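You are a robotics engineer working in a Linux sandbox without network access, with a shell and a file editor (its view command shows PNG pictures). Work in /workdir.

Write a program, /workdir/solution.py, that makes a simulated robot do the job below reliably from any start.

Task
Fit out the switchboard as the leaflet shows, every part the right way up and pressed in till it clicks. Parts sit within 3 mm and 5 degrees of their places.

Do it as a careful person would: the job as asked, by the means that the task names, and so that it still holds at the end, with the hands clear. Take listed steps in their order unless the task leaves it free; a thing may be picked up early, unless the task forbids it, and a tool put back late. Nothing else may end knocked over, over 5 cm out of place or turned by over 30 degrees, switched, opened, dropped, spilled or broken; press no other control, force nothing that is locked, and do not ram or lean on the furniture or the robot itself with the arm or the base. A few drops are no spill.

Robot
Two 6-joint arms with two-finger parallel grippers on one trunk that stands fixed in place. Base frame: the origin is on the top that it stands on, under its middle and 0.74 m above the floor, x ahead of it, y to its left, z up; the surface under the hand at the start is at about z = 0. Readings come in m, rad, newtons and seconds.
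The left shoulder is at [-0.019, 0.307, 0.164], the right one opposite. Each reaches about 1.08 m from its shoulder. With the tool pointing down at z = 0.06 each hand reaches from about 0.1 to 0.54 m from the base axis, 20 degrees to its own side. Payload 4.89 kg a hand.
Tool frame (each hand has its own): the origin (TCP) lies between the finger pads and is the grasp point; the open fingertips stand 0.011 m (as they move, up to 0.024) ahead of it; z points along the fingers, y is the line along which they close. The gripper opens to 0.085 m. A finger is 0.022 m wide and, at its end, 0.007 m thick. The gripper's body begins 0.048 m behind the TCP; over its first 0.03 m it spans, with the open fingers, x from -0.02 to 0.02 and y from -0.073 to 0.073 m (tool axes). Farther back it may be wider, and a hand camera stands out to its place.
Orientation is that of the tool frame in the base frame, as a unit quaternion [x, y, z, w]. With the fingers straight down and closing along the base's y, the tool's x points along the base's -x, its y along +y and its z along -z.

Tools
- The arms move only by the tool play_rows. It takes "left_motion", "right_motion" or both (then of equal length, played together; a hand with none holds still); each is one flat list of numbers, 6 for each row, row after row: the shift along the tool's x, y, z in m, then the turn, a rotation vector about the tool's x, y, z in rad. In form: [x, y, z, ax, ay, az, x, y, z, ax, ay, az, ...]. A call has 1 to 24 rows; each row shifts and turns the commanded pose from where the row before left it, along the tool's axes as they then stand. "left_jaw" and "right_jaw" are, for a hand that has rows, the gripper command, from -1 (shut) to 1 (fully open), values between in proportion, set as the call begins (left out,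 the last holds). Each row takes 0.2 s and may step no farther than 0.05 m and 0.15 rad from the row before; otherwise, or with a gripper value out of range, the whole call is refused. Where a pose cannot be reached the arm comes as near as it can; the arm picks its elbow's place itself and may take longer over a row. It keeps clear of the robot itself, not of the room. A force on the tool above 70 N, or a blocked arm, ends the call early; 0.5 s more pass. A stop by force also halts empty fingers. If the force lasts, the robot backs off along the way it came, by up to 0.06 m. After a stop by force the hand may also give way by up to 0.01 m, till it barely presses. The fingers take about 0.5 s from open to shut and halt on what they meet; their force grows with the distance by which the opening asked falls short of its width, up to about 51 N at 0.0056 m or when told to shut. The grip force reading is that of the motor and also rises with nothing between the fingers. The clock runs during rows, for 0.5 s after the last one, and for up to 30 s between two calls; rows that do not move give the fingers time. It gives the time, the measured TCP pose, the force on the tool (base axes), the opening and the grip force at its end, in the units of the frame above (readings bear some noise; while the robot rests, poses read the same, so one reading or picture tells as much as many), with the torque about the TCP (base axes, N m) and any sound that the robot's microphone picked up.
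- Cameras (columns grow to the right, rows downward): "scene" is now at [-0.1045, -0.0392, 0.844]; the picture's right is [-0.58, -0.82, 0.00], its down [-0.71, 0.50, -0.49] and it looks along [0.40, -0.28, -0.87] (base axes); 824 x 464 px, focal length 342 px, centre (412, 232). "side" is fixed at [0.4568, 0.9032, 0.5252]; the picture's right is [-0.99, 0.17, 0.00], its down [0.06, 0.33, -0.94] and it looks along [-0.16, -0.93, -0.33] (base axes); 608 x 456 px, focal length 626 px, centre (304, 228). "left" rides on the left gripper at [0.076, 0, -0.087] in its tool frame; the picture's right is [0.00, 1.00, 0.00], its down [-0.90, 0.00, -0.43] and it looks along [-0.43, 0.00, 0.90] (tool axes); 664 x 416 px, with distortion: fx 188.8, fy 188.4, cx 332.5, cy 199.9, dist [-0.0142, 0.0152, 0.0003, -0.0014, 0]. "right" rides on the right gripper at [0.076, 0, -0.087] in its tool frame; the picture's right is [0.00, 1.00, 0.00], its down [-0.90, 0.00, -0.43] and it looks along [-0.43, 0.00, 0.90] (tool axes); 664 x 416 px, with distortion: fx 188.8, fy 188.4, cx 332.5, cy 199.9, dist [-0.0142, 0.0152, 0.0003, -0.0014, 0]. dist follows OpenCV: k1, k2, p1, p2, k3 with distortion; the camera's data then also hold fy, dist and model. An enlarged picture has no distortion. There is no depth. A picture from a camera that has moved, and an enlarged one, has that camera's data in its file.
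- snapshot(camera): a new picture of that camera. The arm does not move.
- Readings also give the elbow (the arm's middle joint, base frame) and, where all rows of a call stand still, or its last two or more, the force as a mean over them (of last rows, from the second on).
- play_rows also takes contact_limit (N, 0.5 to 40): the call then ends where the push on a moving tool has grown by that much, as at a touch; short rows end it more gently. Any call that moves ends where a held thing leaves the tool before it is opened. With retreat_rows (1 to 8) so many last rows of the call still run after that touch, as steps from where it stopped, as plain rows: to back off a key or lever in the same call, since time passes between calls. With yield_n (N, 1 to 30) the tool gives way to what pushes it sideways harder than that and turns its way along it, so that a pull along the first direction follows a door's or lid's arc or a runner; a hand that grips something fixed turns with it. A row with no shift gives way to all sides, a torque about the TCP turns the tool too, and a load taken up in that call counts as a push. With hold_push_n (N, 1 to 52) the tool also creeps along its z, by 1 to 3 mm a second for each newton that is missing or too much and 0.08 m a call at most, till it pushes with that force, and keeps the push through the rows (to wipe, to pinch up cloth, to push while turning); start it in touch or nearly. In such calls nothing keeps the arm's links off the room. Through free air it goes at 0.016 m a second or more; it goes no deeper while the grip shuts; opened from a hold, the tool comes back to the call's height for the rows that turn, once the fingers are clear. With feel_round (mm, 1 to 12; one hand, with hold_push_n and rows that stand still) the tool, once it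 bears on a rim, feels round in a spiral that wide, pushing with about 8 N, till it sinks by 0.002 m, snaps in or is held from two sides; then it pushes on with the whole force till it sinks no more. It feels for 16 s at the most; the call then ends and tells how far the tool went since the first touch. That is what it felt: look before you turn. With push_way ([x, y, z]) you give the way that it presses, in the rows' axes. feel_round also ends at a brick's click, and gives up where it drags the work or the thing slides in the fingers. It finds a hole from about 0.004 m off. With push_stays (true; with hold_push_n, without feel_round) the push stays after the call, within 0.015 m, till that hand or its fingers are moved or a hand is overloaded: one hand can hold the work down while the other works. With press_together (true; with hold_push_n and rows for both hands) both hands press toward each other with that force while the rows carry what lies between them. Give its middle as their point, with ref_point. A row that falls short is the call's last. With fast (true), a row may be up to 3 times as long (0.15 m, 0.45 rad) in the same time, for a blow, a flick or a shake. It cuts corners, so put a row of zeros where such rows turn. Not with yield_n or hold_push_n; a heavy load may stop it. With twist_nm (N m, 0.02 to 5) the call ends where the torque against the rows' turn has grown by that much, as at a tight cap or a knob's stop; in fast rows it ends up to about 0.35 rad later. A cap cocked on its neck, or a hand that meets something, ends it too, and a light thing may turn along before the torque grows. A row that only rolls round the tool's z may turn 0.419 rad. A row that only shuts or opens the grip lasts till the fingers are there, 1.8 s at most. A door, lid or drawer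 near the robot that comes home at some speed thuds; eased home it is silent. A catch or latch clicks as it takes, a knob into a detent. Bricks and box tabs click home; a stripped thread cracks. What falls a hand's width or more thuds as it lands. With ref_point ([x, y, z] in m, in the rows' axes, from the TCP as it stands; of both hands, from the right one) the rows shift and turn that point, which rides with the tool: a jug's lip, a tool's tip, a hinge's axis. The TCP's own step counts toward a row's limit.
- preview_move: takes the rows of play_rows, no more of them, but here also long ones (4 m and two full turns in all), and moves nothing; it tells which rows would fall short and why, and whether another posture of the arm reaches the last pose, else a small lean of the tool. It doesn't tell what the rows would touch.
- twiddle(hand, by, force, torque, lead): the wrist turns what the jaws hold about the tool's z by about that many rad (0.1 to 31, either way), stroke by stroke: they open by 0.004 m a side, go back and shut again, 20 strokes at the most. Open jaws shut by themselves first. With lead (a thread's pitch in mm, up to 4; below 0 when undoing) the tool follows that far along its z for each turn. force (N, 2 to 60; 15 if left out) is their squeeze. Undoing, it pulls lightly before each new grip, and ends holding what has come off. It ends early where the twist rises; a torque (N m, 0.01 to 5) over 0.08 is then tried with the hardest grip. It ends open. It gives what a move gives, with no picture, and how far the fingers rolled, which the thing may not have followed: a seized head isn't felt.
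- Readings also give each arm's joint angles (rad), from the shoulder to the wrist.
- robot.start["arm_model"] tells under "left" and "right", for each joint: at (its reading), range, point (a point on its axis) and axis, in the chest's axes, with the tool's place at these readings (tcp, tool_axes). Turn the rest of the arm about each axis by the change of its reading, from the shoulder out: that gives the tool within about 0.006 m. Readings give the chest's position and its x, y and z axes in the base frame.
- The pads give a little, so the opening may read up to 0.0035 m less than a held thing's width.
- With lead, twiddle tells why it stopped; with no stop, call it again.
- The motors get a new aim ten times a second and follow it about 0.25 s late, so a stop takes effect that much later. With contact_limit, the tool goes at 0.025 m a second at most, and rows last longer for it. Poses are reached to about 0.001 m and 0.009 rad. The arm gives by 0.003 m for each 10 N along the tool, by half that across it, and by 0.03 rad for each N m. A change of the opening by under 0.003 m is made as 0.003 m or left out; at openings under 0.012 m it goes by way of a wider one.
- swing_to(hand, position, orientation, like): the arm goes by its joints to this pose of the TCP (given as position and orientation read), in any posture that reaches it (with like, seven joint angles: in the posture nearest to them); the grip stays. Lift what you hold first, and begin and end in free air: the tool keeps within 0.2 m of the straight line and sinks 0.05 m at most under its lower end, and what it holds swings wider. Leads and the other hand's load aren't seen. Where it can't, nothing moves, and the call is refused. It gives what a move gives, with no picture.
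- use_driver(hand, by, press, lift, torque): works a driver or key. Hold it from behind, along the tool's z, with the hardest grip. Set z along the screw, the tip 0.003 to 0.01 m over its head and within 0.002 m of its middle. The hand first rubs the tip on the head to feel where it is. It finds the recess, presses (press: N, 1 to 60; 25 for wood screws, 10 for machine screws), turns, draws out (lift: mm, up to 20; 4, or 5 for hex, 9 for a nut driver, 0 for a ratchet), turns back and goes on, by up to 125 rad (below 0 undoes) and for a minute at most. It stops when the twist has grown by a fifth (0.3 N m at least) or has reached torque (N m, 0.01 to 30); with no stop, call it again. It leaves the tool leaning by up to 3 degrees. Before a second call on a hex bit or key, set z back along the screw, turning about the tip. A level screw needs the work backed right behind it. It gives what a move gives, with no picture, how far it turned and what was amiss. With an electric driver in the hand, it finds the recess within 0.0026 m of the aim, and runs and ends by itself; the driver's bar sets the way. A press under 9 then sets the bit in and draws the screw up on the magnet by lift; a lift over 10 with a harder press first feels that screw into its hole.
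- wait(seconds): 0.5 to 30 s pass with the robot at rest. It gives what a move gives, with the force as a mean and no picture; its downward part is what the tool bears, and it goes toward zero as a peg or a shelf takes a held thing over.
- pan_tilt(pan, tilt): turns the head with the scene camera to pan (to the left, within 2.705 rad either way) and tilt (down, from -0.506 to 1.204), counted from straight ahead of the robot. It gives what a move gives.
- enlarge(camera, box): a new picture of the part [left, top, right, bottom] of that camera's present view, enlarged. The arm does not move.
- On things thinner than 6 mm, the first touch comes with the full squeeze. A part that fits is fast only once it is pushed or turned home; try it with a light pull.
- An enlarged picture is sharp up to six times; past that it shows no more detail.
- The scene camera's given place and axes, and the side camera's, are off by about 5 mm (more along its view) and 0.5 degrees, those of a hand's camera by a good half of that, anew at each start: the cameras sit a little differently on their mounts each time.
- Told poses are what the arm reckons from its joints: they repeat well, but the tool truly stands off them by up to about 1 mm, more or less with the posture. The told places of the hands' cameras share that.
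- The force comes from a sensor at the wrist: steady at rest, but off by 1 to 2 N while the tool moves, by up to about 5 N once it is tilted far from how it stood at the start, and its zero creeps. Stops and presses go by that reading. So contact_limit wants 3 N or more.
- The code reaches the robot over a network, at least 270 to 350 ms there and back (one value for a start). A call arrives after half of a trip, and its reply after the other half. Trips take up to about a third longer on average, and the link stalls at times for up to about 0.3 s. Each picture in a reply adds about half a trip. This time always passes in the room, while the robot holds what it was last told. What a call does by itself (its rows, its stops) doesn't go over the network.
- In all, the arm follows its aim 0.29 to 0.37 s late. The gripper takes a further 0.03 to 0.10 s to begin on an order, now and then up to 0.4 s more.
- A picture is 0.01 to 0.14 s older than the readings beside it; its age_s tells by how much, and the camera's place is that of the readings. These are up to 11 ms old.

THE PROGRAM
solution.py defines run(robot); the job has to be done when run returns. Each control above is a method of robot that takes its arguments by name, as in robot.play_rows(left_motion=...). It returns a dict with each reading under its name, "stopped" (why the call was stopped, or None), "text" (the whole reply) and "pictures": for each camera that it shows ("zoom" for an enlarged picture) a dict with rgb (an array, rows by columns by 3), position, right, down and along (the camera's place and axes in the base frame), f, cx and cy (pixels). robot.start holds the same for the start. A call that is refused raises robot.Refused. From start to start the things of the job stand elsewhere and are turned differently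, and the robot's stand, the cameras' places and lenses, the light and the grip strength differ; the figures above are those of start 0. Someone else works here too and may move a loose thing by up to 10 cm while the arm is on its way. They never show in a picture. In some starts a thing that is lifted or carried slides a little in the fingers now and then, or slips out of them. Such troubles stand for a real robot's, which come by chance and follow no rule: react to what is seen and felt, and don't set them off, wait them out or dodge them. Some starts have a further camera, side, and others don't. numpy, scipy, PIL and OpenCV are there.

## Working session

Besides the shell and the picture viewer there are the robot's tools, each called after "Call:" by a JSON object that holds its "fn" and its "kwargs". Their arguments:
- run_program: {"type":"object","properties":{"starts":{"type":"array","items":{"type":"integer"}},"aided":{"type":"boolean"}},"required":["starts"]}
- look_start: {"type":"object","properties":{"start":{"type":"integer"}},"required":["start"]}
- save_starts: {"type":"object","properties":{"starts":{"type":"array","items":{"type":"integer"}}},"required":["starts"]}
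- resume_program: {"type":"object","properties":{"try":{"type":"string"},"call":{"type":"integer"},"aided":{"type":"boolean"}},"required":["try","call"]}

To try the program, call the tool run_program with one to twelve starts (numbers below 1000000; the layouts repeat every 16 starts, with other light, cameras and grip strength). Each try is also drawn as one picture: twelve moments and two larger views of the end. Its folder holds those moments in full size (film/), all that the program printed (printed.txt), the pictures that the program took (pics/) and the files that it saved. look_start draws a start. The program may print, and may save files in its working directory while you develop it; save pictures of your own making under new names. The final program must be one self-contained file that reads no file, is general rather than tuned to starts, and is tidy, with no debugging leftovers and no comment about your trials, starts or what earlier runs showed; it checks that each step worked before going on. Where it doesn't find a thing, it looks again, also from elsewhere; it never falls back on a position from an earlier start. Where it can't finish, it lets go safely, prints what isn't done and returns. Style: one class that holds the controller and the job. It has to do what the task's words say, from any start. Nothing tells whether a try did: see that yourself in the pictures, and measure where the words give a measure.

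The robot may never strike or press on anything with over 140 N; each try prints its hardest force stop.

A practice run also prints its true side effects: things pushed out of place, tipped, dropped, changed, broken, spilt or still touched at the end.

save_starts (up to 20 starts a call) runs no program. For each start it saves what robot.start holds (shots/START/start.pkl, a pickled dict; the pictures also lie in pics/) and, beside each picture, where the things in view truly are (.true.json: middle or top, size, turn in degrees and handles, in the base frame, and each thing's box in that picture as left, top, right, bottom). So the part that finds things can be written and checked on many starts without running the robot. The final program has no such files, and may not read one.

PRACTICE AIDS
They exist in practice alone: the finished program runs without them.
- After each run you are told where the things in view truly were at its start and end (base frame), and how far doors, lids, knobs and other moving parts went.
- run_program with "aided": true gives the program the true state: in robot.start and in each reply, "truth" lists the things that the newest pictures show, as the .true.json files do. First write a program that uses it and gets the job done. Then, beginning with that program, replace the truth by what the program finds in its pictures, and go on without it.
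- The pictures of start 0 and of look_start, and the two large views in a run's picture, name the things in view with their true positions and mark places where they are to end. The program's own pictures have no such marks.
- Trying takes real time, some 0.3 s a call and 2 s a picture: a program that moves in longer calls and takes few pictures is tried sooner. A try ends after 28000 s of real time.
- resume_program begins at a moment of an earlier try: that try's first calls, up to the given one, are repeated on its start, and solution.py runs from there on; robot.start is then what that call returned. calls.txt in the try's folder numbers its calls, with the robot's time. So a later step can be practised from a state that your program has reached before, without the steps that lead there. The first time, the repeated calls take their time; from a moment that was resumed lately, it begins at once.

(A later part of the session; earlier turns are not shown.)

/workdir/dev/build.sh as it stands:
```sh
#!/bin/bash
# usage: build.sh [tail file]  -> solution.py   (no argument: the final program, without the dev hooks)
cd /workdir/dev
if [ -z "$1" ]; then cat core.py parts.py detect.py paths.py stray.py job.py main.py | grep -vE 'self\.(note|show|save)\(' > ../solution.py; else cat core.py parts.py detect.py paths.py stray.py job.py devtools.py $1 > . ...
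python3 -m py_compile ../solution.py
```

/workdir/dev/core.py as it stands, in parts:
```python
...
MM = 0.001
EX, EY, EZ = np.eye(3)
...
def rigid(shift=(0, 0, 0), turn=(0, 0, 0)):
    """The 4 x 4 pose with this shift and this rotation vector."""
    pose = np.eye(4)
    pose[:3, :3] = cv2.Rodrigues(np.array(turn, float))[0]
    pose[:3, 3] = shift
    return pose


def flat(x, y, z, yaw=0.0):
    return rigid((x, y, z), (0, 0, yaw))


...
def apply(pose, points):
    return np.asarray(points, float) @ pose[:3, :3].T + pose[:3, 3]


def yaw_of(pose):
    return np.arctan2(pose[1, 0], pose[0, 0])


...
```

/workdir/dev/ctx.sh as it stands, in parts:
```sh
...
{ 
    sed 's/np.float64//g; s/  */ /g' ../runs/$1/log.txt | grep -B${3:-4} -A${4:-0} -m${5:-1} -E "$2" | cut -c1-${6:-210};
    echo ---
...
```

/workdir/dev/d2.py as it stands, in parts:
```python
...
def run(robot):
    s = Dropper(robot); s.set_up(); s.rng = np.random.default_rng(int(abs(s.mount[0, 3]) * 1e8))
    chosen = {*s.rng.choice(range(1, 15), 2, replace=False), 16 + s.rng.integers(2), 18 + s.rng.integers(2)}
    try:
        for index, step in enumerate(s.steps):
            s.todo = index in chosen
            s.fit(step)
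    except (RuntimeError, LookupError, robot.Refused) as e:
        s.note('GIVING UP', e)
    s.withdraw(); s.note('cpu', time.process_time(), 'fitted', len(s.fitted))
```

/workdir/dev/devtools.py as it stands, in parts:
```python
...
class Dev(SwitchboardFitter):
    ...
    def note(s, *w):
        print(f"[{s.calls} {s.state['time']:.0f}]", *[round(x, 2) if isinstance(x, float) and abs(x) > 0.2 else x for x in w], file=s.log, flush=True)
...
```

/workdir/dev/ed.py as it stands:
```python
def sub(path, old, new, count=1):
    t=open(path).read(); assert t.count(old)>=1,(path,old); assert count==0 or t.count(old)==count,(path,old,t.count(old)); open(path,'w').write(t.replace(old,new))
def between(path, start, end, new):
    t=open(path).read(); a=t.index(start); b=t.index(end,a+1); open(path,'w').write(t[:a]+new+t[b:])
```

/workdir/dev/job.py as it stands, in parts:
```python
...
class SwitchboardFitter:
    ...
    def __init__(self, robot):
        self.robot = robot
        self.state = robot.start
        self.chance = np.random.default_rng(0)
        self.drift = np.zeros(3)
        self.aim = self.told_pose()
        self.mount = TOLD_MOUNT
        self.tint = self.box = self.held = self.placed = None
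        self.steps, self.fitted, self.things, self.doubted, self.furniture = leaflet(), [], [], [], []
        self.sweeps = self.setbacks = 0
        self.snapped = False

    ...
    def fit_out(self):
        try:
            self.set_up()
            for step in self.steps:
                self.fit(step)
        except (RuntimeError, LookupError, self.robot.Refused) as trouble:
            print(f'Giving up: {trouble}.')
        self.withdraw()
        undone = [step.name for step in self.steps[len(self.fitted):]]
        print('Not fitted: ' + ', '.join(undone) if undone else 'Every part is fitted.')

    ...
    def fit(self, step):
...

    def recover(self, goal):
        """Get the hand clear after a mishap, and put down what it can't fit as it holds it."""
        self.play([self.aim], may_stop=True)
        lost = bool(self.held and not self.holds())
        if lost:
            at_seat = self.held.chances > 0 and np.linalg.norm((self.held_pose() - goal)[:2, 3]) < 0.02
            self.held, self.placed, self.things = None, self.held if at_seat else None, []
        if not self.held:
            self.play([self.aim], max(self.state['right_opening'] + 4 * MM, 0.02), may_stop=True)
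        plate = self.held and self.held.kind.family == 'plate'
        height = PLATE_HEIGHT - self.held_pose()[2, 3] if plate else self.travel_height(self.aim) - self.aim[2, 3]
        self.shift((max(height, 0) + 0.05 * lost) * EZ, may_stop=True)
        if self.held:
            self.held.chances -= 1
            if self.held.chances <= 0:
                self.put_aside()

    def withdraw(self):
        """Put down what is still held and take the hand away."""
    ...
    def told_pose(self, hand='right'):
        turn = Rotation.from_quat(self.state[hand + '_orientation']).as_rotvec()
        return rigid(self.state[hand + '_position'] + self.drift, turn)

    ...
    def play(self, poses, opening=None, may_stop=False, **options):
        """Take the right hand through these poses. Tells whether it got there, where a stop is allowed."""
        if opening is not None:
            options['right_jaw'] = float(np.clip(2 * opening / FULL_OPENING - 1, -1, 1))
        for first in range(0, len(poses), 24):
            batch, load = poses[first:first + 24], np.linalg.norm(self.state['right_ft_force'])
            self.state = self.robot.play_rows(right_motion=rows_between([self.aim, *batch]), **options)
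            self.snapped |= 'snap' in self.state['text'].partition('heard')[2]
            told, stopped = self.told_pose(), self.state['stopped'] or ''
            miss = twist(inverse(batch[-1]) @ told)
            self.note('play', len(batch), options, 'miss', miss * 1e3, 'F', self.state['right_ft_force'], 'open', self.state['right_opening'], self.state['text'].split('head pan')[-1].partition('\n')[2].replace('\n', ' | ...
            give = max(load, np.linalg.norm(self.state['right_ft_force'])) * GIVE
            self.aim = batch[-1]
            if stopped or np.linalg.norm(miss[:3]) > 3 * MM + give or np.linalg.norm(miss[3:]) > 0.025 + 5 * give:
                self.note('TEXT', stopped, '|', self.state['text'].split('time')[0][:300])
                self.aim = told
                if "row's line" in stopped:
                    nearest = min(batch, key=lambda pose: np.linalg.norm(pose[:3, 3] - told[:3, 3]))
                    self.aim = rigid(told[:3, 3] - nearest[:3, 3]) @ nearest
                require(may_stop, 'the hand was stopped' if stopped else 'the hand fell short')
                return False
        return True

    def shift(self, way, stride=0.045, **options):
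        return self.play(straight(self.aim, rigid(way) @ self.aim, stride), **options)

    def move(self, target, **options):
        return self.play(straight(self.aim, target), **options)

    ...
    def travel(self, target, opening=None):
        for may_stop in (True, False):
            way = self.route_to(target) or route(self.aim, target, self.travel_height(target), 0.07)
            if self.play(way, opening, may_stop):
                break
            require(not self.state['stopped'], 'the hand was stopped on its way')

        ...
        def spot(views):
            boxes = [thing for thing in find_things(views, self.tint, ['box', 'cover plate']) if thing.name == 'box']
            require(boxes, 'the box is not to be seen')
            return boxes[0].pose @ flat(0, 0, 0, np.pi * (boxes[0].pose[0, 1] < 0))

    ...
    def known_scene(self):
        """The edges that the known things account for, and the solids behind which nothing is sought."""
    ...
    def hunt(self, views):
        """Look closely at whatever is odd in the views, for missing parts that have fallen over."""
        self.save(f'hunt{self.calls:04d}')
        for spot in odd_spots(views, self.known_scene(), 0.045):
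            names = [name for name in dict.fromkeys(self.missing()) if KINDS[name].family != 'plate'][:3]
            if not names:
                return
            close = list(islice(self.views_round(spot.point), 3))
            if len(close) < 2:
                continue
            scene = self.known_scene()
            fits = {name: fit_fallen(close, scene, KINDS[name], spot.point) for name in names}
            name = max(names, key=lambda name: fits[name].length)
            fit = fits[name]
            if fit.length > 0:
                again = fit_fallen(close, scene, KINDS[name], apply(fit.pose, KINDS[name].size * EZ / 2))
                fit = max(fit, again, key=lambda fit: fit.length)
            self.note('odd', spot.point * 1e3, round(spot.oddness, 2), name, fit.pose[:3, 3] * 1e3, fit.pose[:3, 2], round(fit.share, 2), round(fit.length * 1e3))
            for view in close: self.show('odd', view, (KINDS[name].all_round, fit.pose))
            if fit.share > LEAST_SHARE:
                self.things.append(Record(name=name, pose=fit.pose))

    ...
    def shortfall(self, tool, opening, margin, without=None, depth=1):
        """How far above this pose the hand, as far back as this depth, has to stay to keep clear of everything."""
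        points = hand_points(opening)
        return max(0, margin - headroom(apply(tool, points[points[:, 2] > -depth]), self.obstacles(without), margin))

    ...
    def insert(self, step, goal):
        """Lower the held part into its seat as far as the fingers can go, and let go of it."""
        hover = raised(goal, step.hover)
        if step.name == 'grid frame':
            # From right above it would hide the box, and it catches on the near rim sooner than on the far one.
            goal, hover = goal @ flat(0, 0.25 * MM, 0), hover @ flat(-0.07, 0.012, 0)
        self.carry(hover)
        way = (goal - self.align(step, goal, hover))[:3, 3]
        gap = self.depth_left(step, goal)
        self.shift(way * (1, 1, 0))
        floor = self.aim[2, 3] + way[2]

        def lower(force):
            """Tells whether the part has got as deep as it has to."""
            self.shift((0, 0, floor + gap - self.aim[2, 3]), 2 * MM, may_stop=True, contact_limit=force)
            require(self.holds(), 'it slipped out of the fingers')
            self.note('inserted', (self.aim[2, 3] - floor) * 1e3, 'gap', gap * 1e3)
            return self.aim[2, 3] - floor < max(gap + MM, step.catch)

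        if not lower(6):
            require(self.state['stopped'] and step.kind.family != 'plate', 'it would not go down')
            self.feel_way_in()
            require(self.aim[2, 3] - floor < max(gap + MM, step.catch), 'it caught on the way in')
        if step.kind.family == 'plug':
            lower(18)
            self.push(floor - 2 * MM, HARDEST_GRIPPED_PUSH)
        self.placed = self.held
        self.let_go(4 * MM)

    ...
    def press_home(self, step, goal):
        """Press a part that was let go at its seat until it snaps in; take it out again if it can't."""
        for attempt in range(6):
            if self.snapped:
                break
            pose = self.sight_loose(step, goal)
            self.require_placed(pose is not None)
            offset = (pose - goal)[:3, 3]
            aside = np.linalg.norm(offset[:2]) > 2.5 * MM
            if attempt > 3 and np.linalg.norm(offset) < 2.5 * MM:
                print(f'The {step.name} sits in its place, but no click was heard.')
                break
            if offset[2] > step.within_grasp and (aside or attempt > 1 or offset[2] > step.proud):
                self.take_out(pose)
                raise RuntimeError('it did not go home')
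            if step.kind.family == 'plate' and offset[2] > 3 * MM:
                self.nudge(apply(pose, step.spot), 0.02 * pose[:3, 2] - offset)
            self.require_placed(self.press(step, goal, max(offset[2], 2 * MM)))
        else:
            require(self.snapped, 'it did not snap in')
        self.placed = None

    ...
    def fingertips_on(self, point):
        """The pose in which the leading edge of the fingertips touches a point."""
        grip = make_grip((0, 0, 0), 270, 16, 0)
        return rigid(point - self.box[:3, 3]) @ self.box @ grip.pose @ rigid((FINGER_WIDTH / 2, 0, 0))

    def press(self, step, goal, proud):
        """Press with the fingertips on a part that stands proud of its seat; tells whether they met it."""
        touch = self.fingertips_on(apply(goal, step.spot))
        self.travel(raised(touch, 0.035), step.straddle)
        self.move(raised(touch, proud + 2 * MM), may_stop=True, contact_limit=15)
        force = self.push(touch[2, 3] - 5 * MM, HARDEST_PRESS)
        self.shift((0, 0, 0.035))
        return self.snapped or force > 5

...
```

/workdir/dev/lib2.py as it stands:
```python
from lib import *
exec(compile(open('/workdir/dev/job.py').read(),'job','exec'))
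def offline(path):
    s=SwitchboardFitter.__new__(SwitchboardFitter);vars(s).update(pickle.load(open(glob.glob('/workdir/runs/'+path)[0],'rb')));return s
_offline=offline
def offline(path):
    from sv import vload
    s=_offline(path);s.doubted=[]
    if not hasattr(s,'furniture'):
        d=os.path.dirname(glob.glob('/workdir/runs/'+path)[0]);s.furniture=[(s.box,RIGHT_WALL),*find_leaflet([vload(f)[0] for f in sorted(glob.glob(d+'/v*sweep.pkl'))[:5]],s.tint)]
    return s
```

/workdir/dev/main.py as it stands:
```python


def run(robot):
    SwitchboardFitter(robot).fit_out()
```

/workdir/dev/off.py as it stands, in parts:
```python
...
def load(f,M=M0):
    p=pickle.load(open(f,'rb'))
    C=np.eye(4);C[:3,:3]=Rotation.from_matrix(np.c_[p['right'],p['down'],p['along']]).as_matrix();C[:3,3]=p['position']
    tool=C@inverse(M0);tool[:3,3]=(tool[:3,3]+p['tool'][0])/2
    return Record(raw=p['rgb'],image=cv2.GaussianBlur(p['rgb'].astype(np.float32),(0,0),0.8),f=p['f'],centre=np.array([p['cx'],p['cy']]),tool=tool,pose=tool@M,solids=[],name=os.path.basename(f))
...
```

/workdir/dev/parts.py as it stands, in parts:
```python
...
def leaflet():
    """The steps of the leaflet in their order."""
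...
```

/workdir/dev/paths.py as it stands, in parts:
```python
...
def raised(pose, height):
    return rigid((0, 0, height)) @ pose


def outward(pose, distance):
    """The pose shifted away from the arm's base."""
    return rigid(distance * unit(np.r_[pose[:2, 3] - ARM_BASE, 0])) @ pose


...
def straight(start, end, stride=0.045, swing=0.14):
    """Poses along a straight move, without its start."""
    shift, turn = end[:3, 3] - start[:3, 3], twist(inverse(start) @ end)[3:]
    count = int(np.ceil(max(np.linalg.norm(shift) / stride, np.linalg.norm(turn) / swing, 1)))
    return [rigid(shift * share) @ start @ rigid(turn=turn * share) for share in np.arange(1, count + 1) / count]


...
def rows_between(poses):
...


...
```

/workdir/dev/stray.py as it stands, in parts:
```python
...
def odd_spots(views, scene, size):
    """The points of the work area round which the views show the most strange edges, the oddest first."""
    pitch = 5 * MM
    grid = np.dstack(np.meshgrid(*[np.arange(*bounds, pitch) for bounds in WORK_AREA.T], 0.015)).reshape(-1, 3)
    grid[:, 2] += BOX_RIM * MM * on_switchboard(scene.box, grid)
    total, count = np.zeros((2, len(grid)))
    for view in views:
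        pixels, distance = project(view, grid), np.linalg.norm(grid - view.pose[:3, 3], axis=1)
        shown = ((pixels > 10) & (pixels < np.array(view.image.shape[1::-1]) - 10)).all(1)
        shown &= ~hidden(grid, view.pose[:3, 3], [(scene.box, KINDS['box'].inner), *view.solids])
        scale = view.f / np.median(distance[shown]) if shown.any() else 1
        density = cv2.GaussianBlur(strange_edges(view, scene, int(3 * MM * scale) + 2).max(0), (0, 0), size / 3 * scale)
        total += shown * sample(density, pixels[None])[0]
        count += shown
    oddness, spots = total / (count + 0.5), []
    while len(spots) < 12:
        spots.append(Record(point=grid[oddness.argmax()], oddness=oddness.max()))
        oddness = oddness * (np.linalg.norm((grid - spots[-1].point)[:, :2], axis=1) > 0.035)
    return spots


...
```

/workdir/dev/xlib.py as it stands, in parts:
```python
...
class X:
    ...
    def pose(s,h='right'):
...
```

```bash
cd /workdir/dev; sed 's/np.float64//g; s/  */ /g' ../runs/034*/log.txt | cut -c1-170
```

```text
[2 990] play 24 {'right_jaw': -0.3223529411764706} miss [-0.45 0.45 0.72 0.01 4. 1.3 ] F [-1.2, 0.5, 0.5] open 0.0288 
[3 992] play 1 {'contact_limit': 6} miss [-0.65 0.45 0.12 0.01 4. -0.7 ] F [-0.9, 0.1, 0.2] open 0.0288 
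[4 994] play 1 {'right_jaw': -1.0} miss [-0.65 0.35 0.12 -1.99 4. -0.7 ] F [-0.6, 0.6, 0.4] open 0.0237 
[4 994] closed orange knob
[5 995] play 2 {} miss [-0.65 0.35 1.12 -1.99 4. -0.7 ] F [-0.5, 0.6, 0.3] open 0.0237 
[6 997] play 2 {} miss [-0.65 0.35 2.02 -1.99 4. -0.7 ] F [-0.1, -0.3, -2.8] open 0.0237 
[7 998] play 2 {} miss [-0.45 0.25 2.62 -3.99 4. -0.7 ] F [-1.4, 0.6, -3.8] open 0.0237 
[7 998] pulled
[8 1000] play 4 {} miss [-0.65 0.55 -0.08 -1.99 4. -0.7 ] F [-1.1, 0.3, 0.3] open 0.0237 
[9 1002] play 3 {} miss [-0.55 0.55 -2.08 -1.99 4. -0.7 ] F [-2.7, 1.7, 6.0] open 0.0237 
[10 1003] play 3 {} miss [-0.55 0.55 -4.08 -1.99 4. -0.7 ] F [-3.9, 2.7, 11.6] open 0.0237 
[11 1005] play 3 {} miss [-0.55 0.55 -6.08 -2. 2. -0.7 ] F [-6.0, 4.3, 20.8] open 0.0237 
[12 1006] play 3 {} miss [-0.55 0.55 -8.08 -2. 2. -0.7 ] F [-7.5, 5.4, 26.2] open 0.0237 
[13 1009] play 8 {} miss [-0.55 0.55 -0.08 -1.99 4. -0.7 ] F [-1.8, 0.9, 3.2] open 0.0237 
[13 1009] pull again
[14 1010] play 2 {} miss [-0.65 0.55 1.42 -1.99 4. -0.7 ] F [-0.6, 0.1, -2.7] open 0.0237 
[15 1012] play 2 {} miss [-0.65 0.35 2.42 -3.99 4. -0.7 ] F [-0.6, 0.3, -4.3] open 0.0237 
[16 1013] play 2 {} miss [-0.85 0.15 2.22 -5.99 6.01 -0.7 ] F [-0.8, 0.5, -3.8] open 0.0237 
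[17 1015] play 2 {} miss [-0.65 0.05 2.82 -5.99 6.01 -0.7 ] F [-1.6, 0.8, -3.9] open 0.0237 
[18 1016] play 2 {} miss [-0.55 -0.15 3.22 -5.99 4.01 -0.7 ] F [-2.7, 2.7, -4.5] open 0.0237 
[19 1017] play 2 {} miss [-0.65 0.05 3.22 -5.99 6.01 -0.7 ] F [-0.8, 1.2, -5.4] open 0.0237 
[20 1019] play 2 {} miss [-0.56 -0.25 4.02 -5.99 4.01 -0.7 ] F [-3.2, 3.1, -7.2] open 0.0237 
[21 1020] play 2 {} miss [-0.86 -0.25 4.42 -6. 2.01 -0.7 ] F [-3.3, 2.9, -7.2] open 0.0237 
```

```bash
cd /workdir/dev
cat > tmp_ed.py <<'E'
from ed import *
sub('job.py','''            self.snapped |= 'snap' in self.state['text'].partition('heard')[2]
''','''            heard = self.state['text'].partition('heard')[2]
            self.snapped |= 'snap' in heard
            self.latched += heard.count('snap') - heard.count('pop')
''')
sub('job.py','self.sweeps = self.setbacks = 0','self.sweeps = self.setbacks = self.latched = 0')
sub('job.py','''                self.fit(step)
        except''','''                self.fit(step)
                self.refasten()
        except''')
sub('job.py','''    def recover(self, goal):''','''    def refasten(self):
        """If a part was heard to pop loose, press the middle and the last part again till it has snapped back."""
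        free = [step for step in self.fitted if not self.shortfall(raised(self.press_pose(step), 2 * MM), 0, 0)]
        middle = min(free, key=lambda step: np.linalg.norm(step.shift[:2]), default=self.fitted[-1])
        for step in (middle, self.fitted[-1], middle):
            if self.latched < len(self.fitted):
                self.snapped = False
                self.press(step, 2 * MM)
        if self.latched < len(self.fitted):
            print(f'With the {self.fitted[-1].name} in its place, one click has not been heard.')
        self.latched = len(self.fitted)

    def recover(self, goal):''')
sub('job.py','''                print(f'The {step.name} sits in its place, but no click was heard.')
''','')
sub('job.py','self.press(step, goal, max(offset[2], 2 * MM))','self.press(step, max(offset[2], 2 * MM))')
between('job.py','    def press(self, step, goal, proud):','        self.travel(raised(touch, 0.035)','''    def press_pose(self, step):
        return self.fingertips_on(apply(self.box, step.shift + step.spot))

    def press(self, step, proud):
        """Press with the fingertips on a part that stands proud of its seat; tells whether they met it."""
        touch = self.press_pose(step)
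''')
sub('job.py','''HARDEST_PRESS)
        self.shift((0, 0, 0.035))
''','''HARDEST_PRESS)
        self.shift((0, 0, 0.035), may_stop=True)
''')
sub('job.py','''            # From right above it would hide the box, and it catches on the near rim sooner than on the far one.
            goal, hover = goal @ flat(0, 0.25 * MM, 0),''','''            # From right above it would hide the box; measured from beside, it lands a shade beyond its aim.
            goal, hover = goal @ flat(-0.25 * MM, 0.25 * MM, 0),''')
sub('job.py','''        for spot in odd_spots(views, self.known_scene(), 0.045):
''','''        doubts = [thing.pose[:3, 3] + 0.015 * EZ for thing in self.doubted[-1:]]
        for point in doubts + odd_spots(views, self.known_scene(), 0.045):
''')
sub('job.py','spot.point','point',0)
sub('job.py',"point * 1e3, round(spot.oddness, 2), name","point * 1e3, 0, name")
between('stray.py','    while len(spots) < 12:','    return spots','''    while len(spots) < 16:
        spots.append(grid[oddness.argmax()])
        oddness = oddness * (np.linalg.norm((grid - spots[-1])[:, :2], axis=1) > 0.035)
''')
E
python3 tmp_ed.py; sed -i 's/            s.fit(step)/            s.fit(step); s.refasten()/' d2.py
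cat > p12.py <<'E'
from lib2 import *
s=offline('033_start50/state_18.pkl');s.things=[]
for n in range(1,21):
    s.fitted=s.steps[:n]
    free=[step for step in s.fitted if not s.shortfall(raised(s.press_pose(step),2*MM),0,0)]
    m=min(free,key=lambda step:np.linalg.norm(step.shift[:2]));print(n,m.name,m.shift[:2]*1e3,end='; ')
E
python3 p12.py
cat > e11.py <<'E'
def run(robot):
    s = Dev(robot); s.load('/workdir/runs/033_start50/state_18.pkl'); s.state = robot.start; s.calls = 0
    s.steps = leaflet(); s.fitted = s.steps[:18]; s.latched = 17
    s.refasten()
    for step in s.steps[18:]: s.fit(step); s.refasten()
    s.latched = 19; s.refasten(); s.withdraw()
E
./build.sh e11.py
```

```text
1 grid frame [0. 0.]; 2 grid frame [0. 0.]; 3 grid frame [0. 0.]; 4 grid frame [0. 0.]; 5 grid frame [0. 0.]; 6 grid frame [0. 0.]; 7 grid frame [0. 0.]; 8 grid frame [0. 0.]; 9 grid frame [0. 0.]; 10 grid frame [0. 0.]; 11 grid frame [0. 0.]; 12 bell push [ 0. 30.]; 13 bell push [ 0. 30.]; 14 bell push [ 0. 30.]; 15 bell push [ 0. 30.]; 16 cover plate [0. 0.]; 17 cover plate [0. 0.]; 18 cover plate [0. 0.]; 19 cover plate [0. 0.]; 20 cover plate [0. 0.]; 
```

Call:
{"fn": "resume_program", "kwargs": {"try": "033_start50", "call": 616, "aided": true}}

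```text
start 50: the program ran to its end; ended at 1127 s after 95 calls; force stops 0; side effects: none; picture: runs/035_start50/film.png
truly, at the start (base frame, m): grid frame middle [0.359, -0.117, 0.007], turned -82.0 degrees; pilot lamp module middle [0.089, -0.541, 0.016], turned -80.0 degrees; rocker switch module middle [0.2, -0.177, 0.017], turned -95.0 degrees; rocker switch module middle [0.15, -0.672, 0.017], turned -97.0 degrees; rocker switch module middle [0.225, -0.137, 0.017], turned -87.0 degrees; bell push module middle [0.142, -0.089, 0.017], turned -127.0 degrees; fan regulator module middle [0.165, 0.07, 0.02], turned -115.0 degrees; dimmer module middle [0.296, 0.058, 0.02], turned -104.0 degrees; power switch module middle [0.162, -0.745, 0.017], turned -63.0 degrees; socket module middle [0.172, -0.898, 0.015], turned -66.0 degrees; rocker switch module middle [0.212, -0.608, 0.017], turned -53.0 degrees; rocker switch module middle [0.208, -0.055, 0.017], turned -58.0 degrees; charging port module middle [0.137, -0.23, 0.015], turned -66.0 degrees; power switch module middle [0.214, -0.686, 0.017], turned -85.0 degrees; socket module middle [0.295, -0.876, 0.015], turned -105.0 degrees; cover plate middle [0.37, -0.667, 0.006], turned -82.0 degrees
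truly, at the end (base frame, m): grid frame middle [0.273, -0.4, 0.051], turned -90.0 degrees; pilot lamp module middle [0.303, -0.311, 0.052], turned -90.0 degrees; rocker switch module middle [0.303, -0.356, 0.053], turned -90.0 degrees; rocker switch module middle [0.303, -0.378, 0.053], turned -90.0 degrees; rocker switch module middle [0.303, -0.333, 0.053], turned -90.0 degrees; bell push module middle [0.303, -0.4, 0.053], turned -90.0 degrees; fan regulator module middle [0.303, -0.434, 0.056], turned -90.0 degrees; dimmer module middle [0.303, -0.478, 0.056], turned -90.0 degrees; power switch module middle [0.243, -0.445, 0.053], turned -91.0 degrees; socket module middle [0.243, -0.344, 0.051], turned -90.0 degrees; rocker switch module middle [0.243, -0.4, 0.053], turned -90.0 degrees; rocker switch module middle [0.243, -0.378, 0.053], turned -90.0 degrees; charging port module middle [0.243, -0.422, 0.051], turned -91.0 degrees; power switch module middle [0.243, -0.311, 0.053], turned -90.0 degrees; socket module middle [0.243, -0.478, 0.051], turned -91.0 degrees; cover plate middle [0.273, -0.4, 0.058], turned -90.0 degrees
With the night light in its place, one click has not been heard.
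```

```bash
cd /workdir/dev; sed 's/np.float64//g; s/  */ /g; s/miss \[[^]]*\]//' ../runs/035*/log.txt | grep -E 'heard|pressed|==|TROUBLE|hardest|stopped' | cut -c1-170
```

```text
[6 994] play 4 {}  F [-9.4, 2.7, 27.3] open 0.0 heard: snap
[6 994] pressed 4.47 [-9.4, 2.7, 27.3] True
[8 996] == 18 phone adaptor
[22 1015] play 13 {'contact_limit': 6}  F [-0.8, -0.5, -1.4] open 0.036 stopped in row 12 (right hand): the force on the tool changed by as much as was asked; the command
[22 1015] TEXT stopped in row 12 (right hand): the force on the tool changed by as much as was asked; the commanded pose now lies on the row's line, as far along as the t
[25 1021] pressed 4.68 [-0.5, 4.5, 24.3] False
[37 1037] play 4 {}  F [-0.4, 1.2, 19.8] open 0.0 heard: snap
[37 1037] pressed 4.47 [-0.4, 1.2, 19.8] True
[39 1040] == 19 night light
[53 1059] play 13 {'contact_limit': 6}  F [-1.5, 1.0, -0.2] open 0.036 stopped in row 11 (right hand): the force on the tool changed by as much as was asked; the commande
[53 1059] TEXT stopped in row 11 (right hand): the force on the tool changed by as much as was asked; the commanded pose now lies on the row's line, as far along as the t
[56 1064] play 4 {}  F [-2.4, 1.1, 17.5] open 0.036 heard: snap
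[56 1064] pressed 1.8 [-2.4, 1.1, 17.5] True
[68 1084] pressed 4.33 [-8.4, 6.8, 57.5] False
[80 1103] pressed 1.83 [-12.0, 1.4, 58.4] False
[91 1121] pressed 4.33 [-10.3, 4.6, 57.3] False
```

```bash
cd /workdir/dev; cat > e12.py <<'E'
def run(robot):
    s = Dev(robot); s.load('/workdir/runs/033_start49/state_06.pkl'); s.state = robot.start; s.calls = 0; s.latched = 6
    s.aim = s.told_pose(); s.note(s.aim[:3, 3] * 1e3, np.degrees(yaw_of(s.aim)), s.state['right_joint angles'], s.state['left_position'], s.state['left_elbow'])
    down = raised(s.aim, -0.05)
    for t in (down, outward(down, -4 * MM), rigid((0, 0.004, 0)) @ down, rigid((-0.004, 0, 0)) @ down, rigid((0.004, 0, 0)) @ down):
        s.note(robot.preview_move(right_motion=rows_between([s.aim, *straight(s.aim, t)]))['text'][:300])
    s.move(down, may_stop=True, contact_limit=8); s.note(s.state['text'][:60], s.state['text'][-200:])
    s.move(down, may_stop=True)
    s.shift((0, 0, 0.05))
E
./build.sh e12.py
```

```text
(no output)
```

Call:
{"fn": "resume_program", "kwargs": {"try": "033_start49", "call": 233, "aided": true}}

```text
start 49: the program ran to its end; ended at 385 s after 8 calls; force stops 0; side effects: none; picture: runs/036_start49/film.png
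truly, at the start (base frame, m): grid frame middle [0.328, -0.124, 0.007], turned -93.0 degrees; pilot lamp module middle [0.11, -0.586, 0.016], turned -99.0 degrees; rocker switch module middle [0.205, -0.233, 0.017], turned -103.0 degrees; rocker switch module middle [0.114, -0.695, 0.017], turned -97.0 degrees; rocker switch module middle [0.12, -0.11, 0.017], turned -115.0 degrees; bell push module middle [0.141, -0.03, 0.017], turned -90.0 degrees; fan regulator module middle [0.091, 0.028, 0.02], turned -86.0 degrees; dimmer module middle [0.229, 0.058, 0.02], turned -87.0 degrees; power switch module middle [0.293, -0.838, 0.017], turned -74.0 degrees; socket module middle [0.085, -0.806, 0.015], turned -123.0 degrees; rocker switch module middle [0.175, -0.585, 0.017], turned -76.0 degrees; rocker switch module middle [0.196, -0.143, 0.017], turned -81.0 degrees; charging port module middle [0.134, -0.209, 0.015], turned -60.0 degrees; power switch module middle [0.183, -0.693, 0.017], turned -88.0 degrees; socket module middle [0.197, -0.859, 0.015], turned -113.0 degrees; cover plate middle [0.346, -0.672, 0.006], turned -89.0 degrees
truly, at the end (base frame, m): grid frame middle [0.273, -0.4, 0.051], turned -90.0 degrees; pilot lamp module middle [0.303, -0.311, 0.052], turned -91.0 degrees; rocker switch module middle [0.205, -0.233, 0.017], turned -103.0 degrees; rocker switch module middle [0.303, -0.333, 0.053], turned -90.0 degrees; rocker switch module middle [0.303, -0.378, 0.053], turned -91.0 degrees; bell push module middle [0.303, -0.4, 0.053], turned -91.0 degrees; fan regulator module middle [0.091, 0.028, 0.02], turned -86.0 degrees; dimmer module middle [0.229, 0.058, 0.02], turned -87.0 degrees; power switch module middle [0.293, -0.838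, 0.017], turned -74.0 degrees; socket module middle [0.085, -0.806, 0.015], turned -123.0 degrees; rocker switch module middle [0.175, -0.585, 0.017], turned -76.0 degrees; rocker switch module middle [0.303, -0.356, 0.053], turned -91.0 degrees; charging port module middle [0.134, -0.209, 0.015], turned -60.0 degrees; power switch module middle [0.183, -0.693, 0.017], turned -88.0 degrees; socket module middle [0.197, -0.859, 0.015], turned -113.0 degrees; cover plate middle [0.346, -0.672, 0.006], turned -89.0 degrees
```

```bash
cd /workdir/dev; sed 's/np.float64//g; s/  */ /g' ../runs/036*/log.txt | cut -c1-300; grep -E 'grip|pick' ../runs/033_start49/log.txt | grep -A1 -E '^\[2[5-6][0-9] ' | head -4
```

```text
[0 378] [91. 27.4 89.67] 94.21 [1.199, 0.075, 0.0, 2.208, 2.283, 1.571, 2.697] [0.3498, 0.3802, 0.4197] [-0.1361, 0.3429, 0.5329]
[0 378] right hand would fall short: row 2 (row 2: the arm would meet the robot's body; short by 0.019 m and 0.0 rad; no clear posture reaches the last pose from here)
[0 378] right hand would fall short: row 2 (row 2: the arm would meet the robot's body; short by 0.021 m and 0.0 rad; no clear posture reaches the last pose from here)
[0 378] right hand would fall short: row 2 (row 2: the arm would meet the robot's body; short by 0.006 m and 0.0 rad; no clear posture reaches the last pose from here; it does with the tool turned by [0.175, 0.192, 0.0] rad about the base axes)
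[0 378] right hand would fall short: row 2 (row 2: the arm would meet the robot's body; short by 0.024 m and 0.0 rad; no clear posture reaches the last pose from here)
[0 378] every row is in reach
[1 382] play 2 {'contact_limit': 8} miss [ 0.01 -0.2 -19. 0. 0. 0. ] F [0.3, 0.6, 1.1] open 0.0543 
[1 382] TEXT | 
[1 382] time: 382.0
left_position: [0.3498, 0.3802, 0.4197]
left_ori rad)
right joints allow a turn about the tool's z of: [0.349, -1.396]
chest position: [-0.0, 0.0, 0.164]
chest axes: [[1.0, 0.0, 0.0], [0.0, 1.0, 0.0], [0.0, 0.0, 1.0]]
head pan, tilt: [-0.805, 1.091]
[2 383] play 1 {} miss [ 0.11 -0.19 -19.1 0. 0. 0. ] F [-0.1, 0.3, 0.9] open 0.0543 
[2 383] TEXT | 
[3 385] play 2 {} miss [-0.4 -0.03 0.2 -0.1 2.83 0. ] F [-0.2, 0.6, 0.4] open 0.0543 
```

```bash
cd /workdir && ls && wc -l dev/*.py | tail -60 && cat dev/build.sh
```

```text
__pycache__
dev
mont.py
pics
runs
shots
solution.py
start0
tmp
    19 dev/p10.py
    11 dev/p11.py
     6 dev/p12.py
    29 dev/p2.py
    16 dev/p3.py
    17 dev/p4.py
    24 dev/p5.py
    23 dev/p6.py
    10 dev/p7.py
    16 dev/p8.py
    16 dev/p9.py
   190 dev/parts.py
   323 dev/paths.py
   250 dev/paths_026.py
   266 dev/paths_028.py
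   267 dev/paths_030.py
    28 dev/probe1.py
     6 dev/q1.py
     9 dev/q2.py
    13 dev/q3.py
    15 dev/q4.py
     4 dev/q5.py
     8 dev/q6.py
    17 dev/q7.py
    13 dev/q8.py
    35 dev/r1.py
    13 dev/r10.py
    21 dev/r11.py
    21 dev/r12.py
    11 dev/r2.py
    20 dev/r3.py
    18 dev/r4.py
    31 dev/r5.py
    24 dev/r6.py
    12 dev/r7.py
    21 dev/r8.py
    11 dev/r9.py
    30 dev/robot0.py
    15 dev/s1.py
     8 dev/s10.py
     9 dev/s11.py
     6 dev/s12.py
    18 dev/s13.py
    13 dev/s14.py
    10 dev/s2.py
    16 dev/s3.py
    16 dev/s4.py
    11 dev/s5.py
    13 dev/s6.py
    15 dev/s7.py
    14 dev/s8.py
    15 dev/s9.py
   134 dev/stray.py
    21 dev/sv.py
    15 dev/t1.py
    12 dev/t2.py
    10 dev/t3.py
    52 dev/tmp_ed.py
    76 dev/xlib.py
  7274 total
#!/bin/bash
# usage: build.sh [tail file]  -> solution.py   (no argument: the final program, without the dev hooks)
cd /workdir/dev
if [ -z "$1" ]; then cat core.py parts.py detect.py paths.py stray.py job.py main.py | grep -vE 'self\.(note|show|save)\(' > ../solution.py; else cat core.py parts.py detect.py paths.py stray.py job.py devtools.py $1 > ../solution.py; fi
python3 -m py_compile ../solution.py
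```

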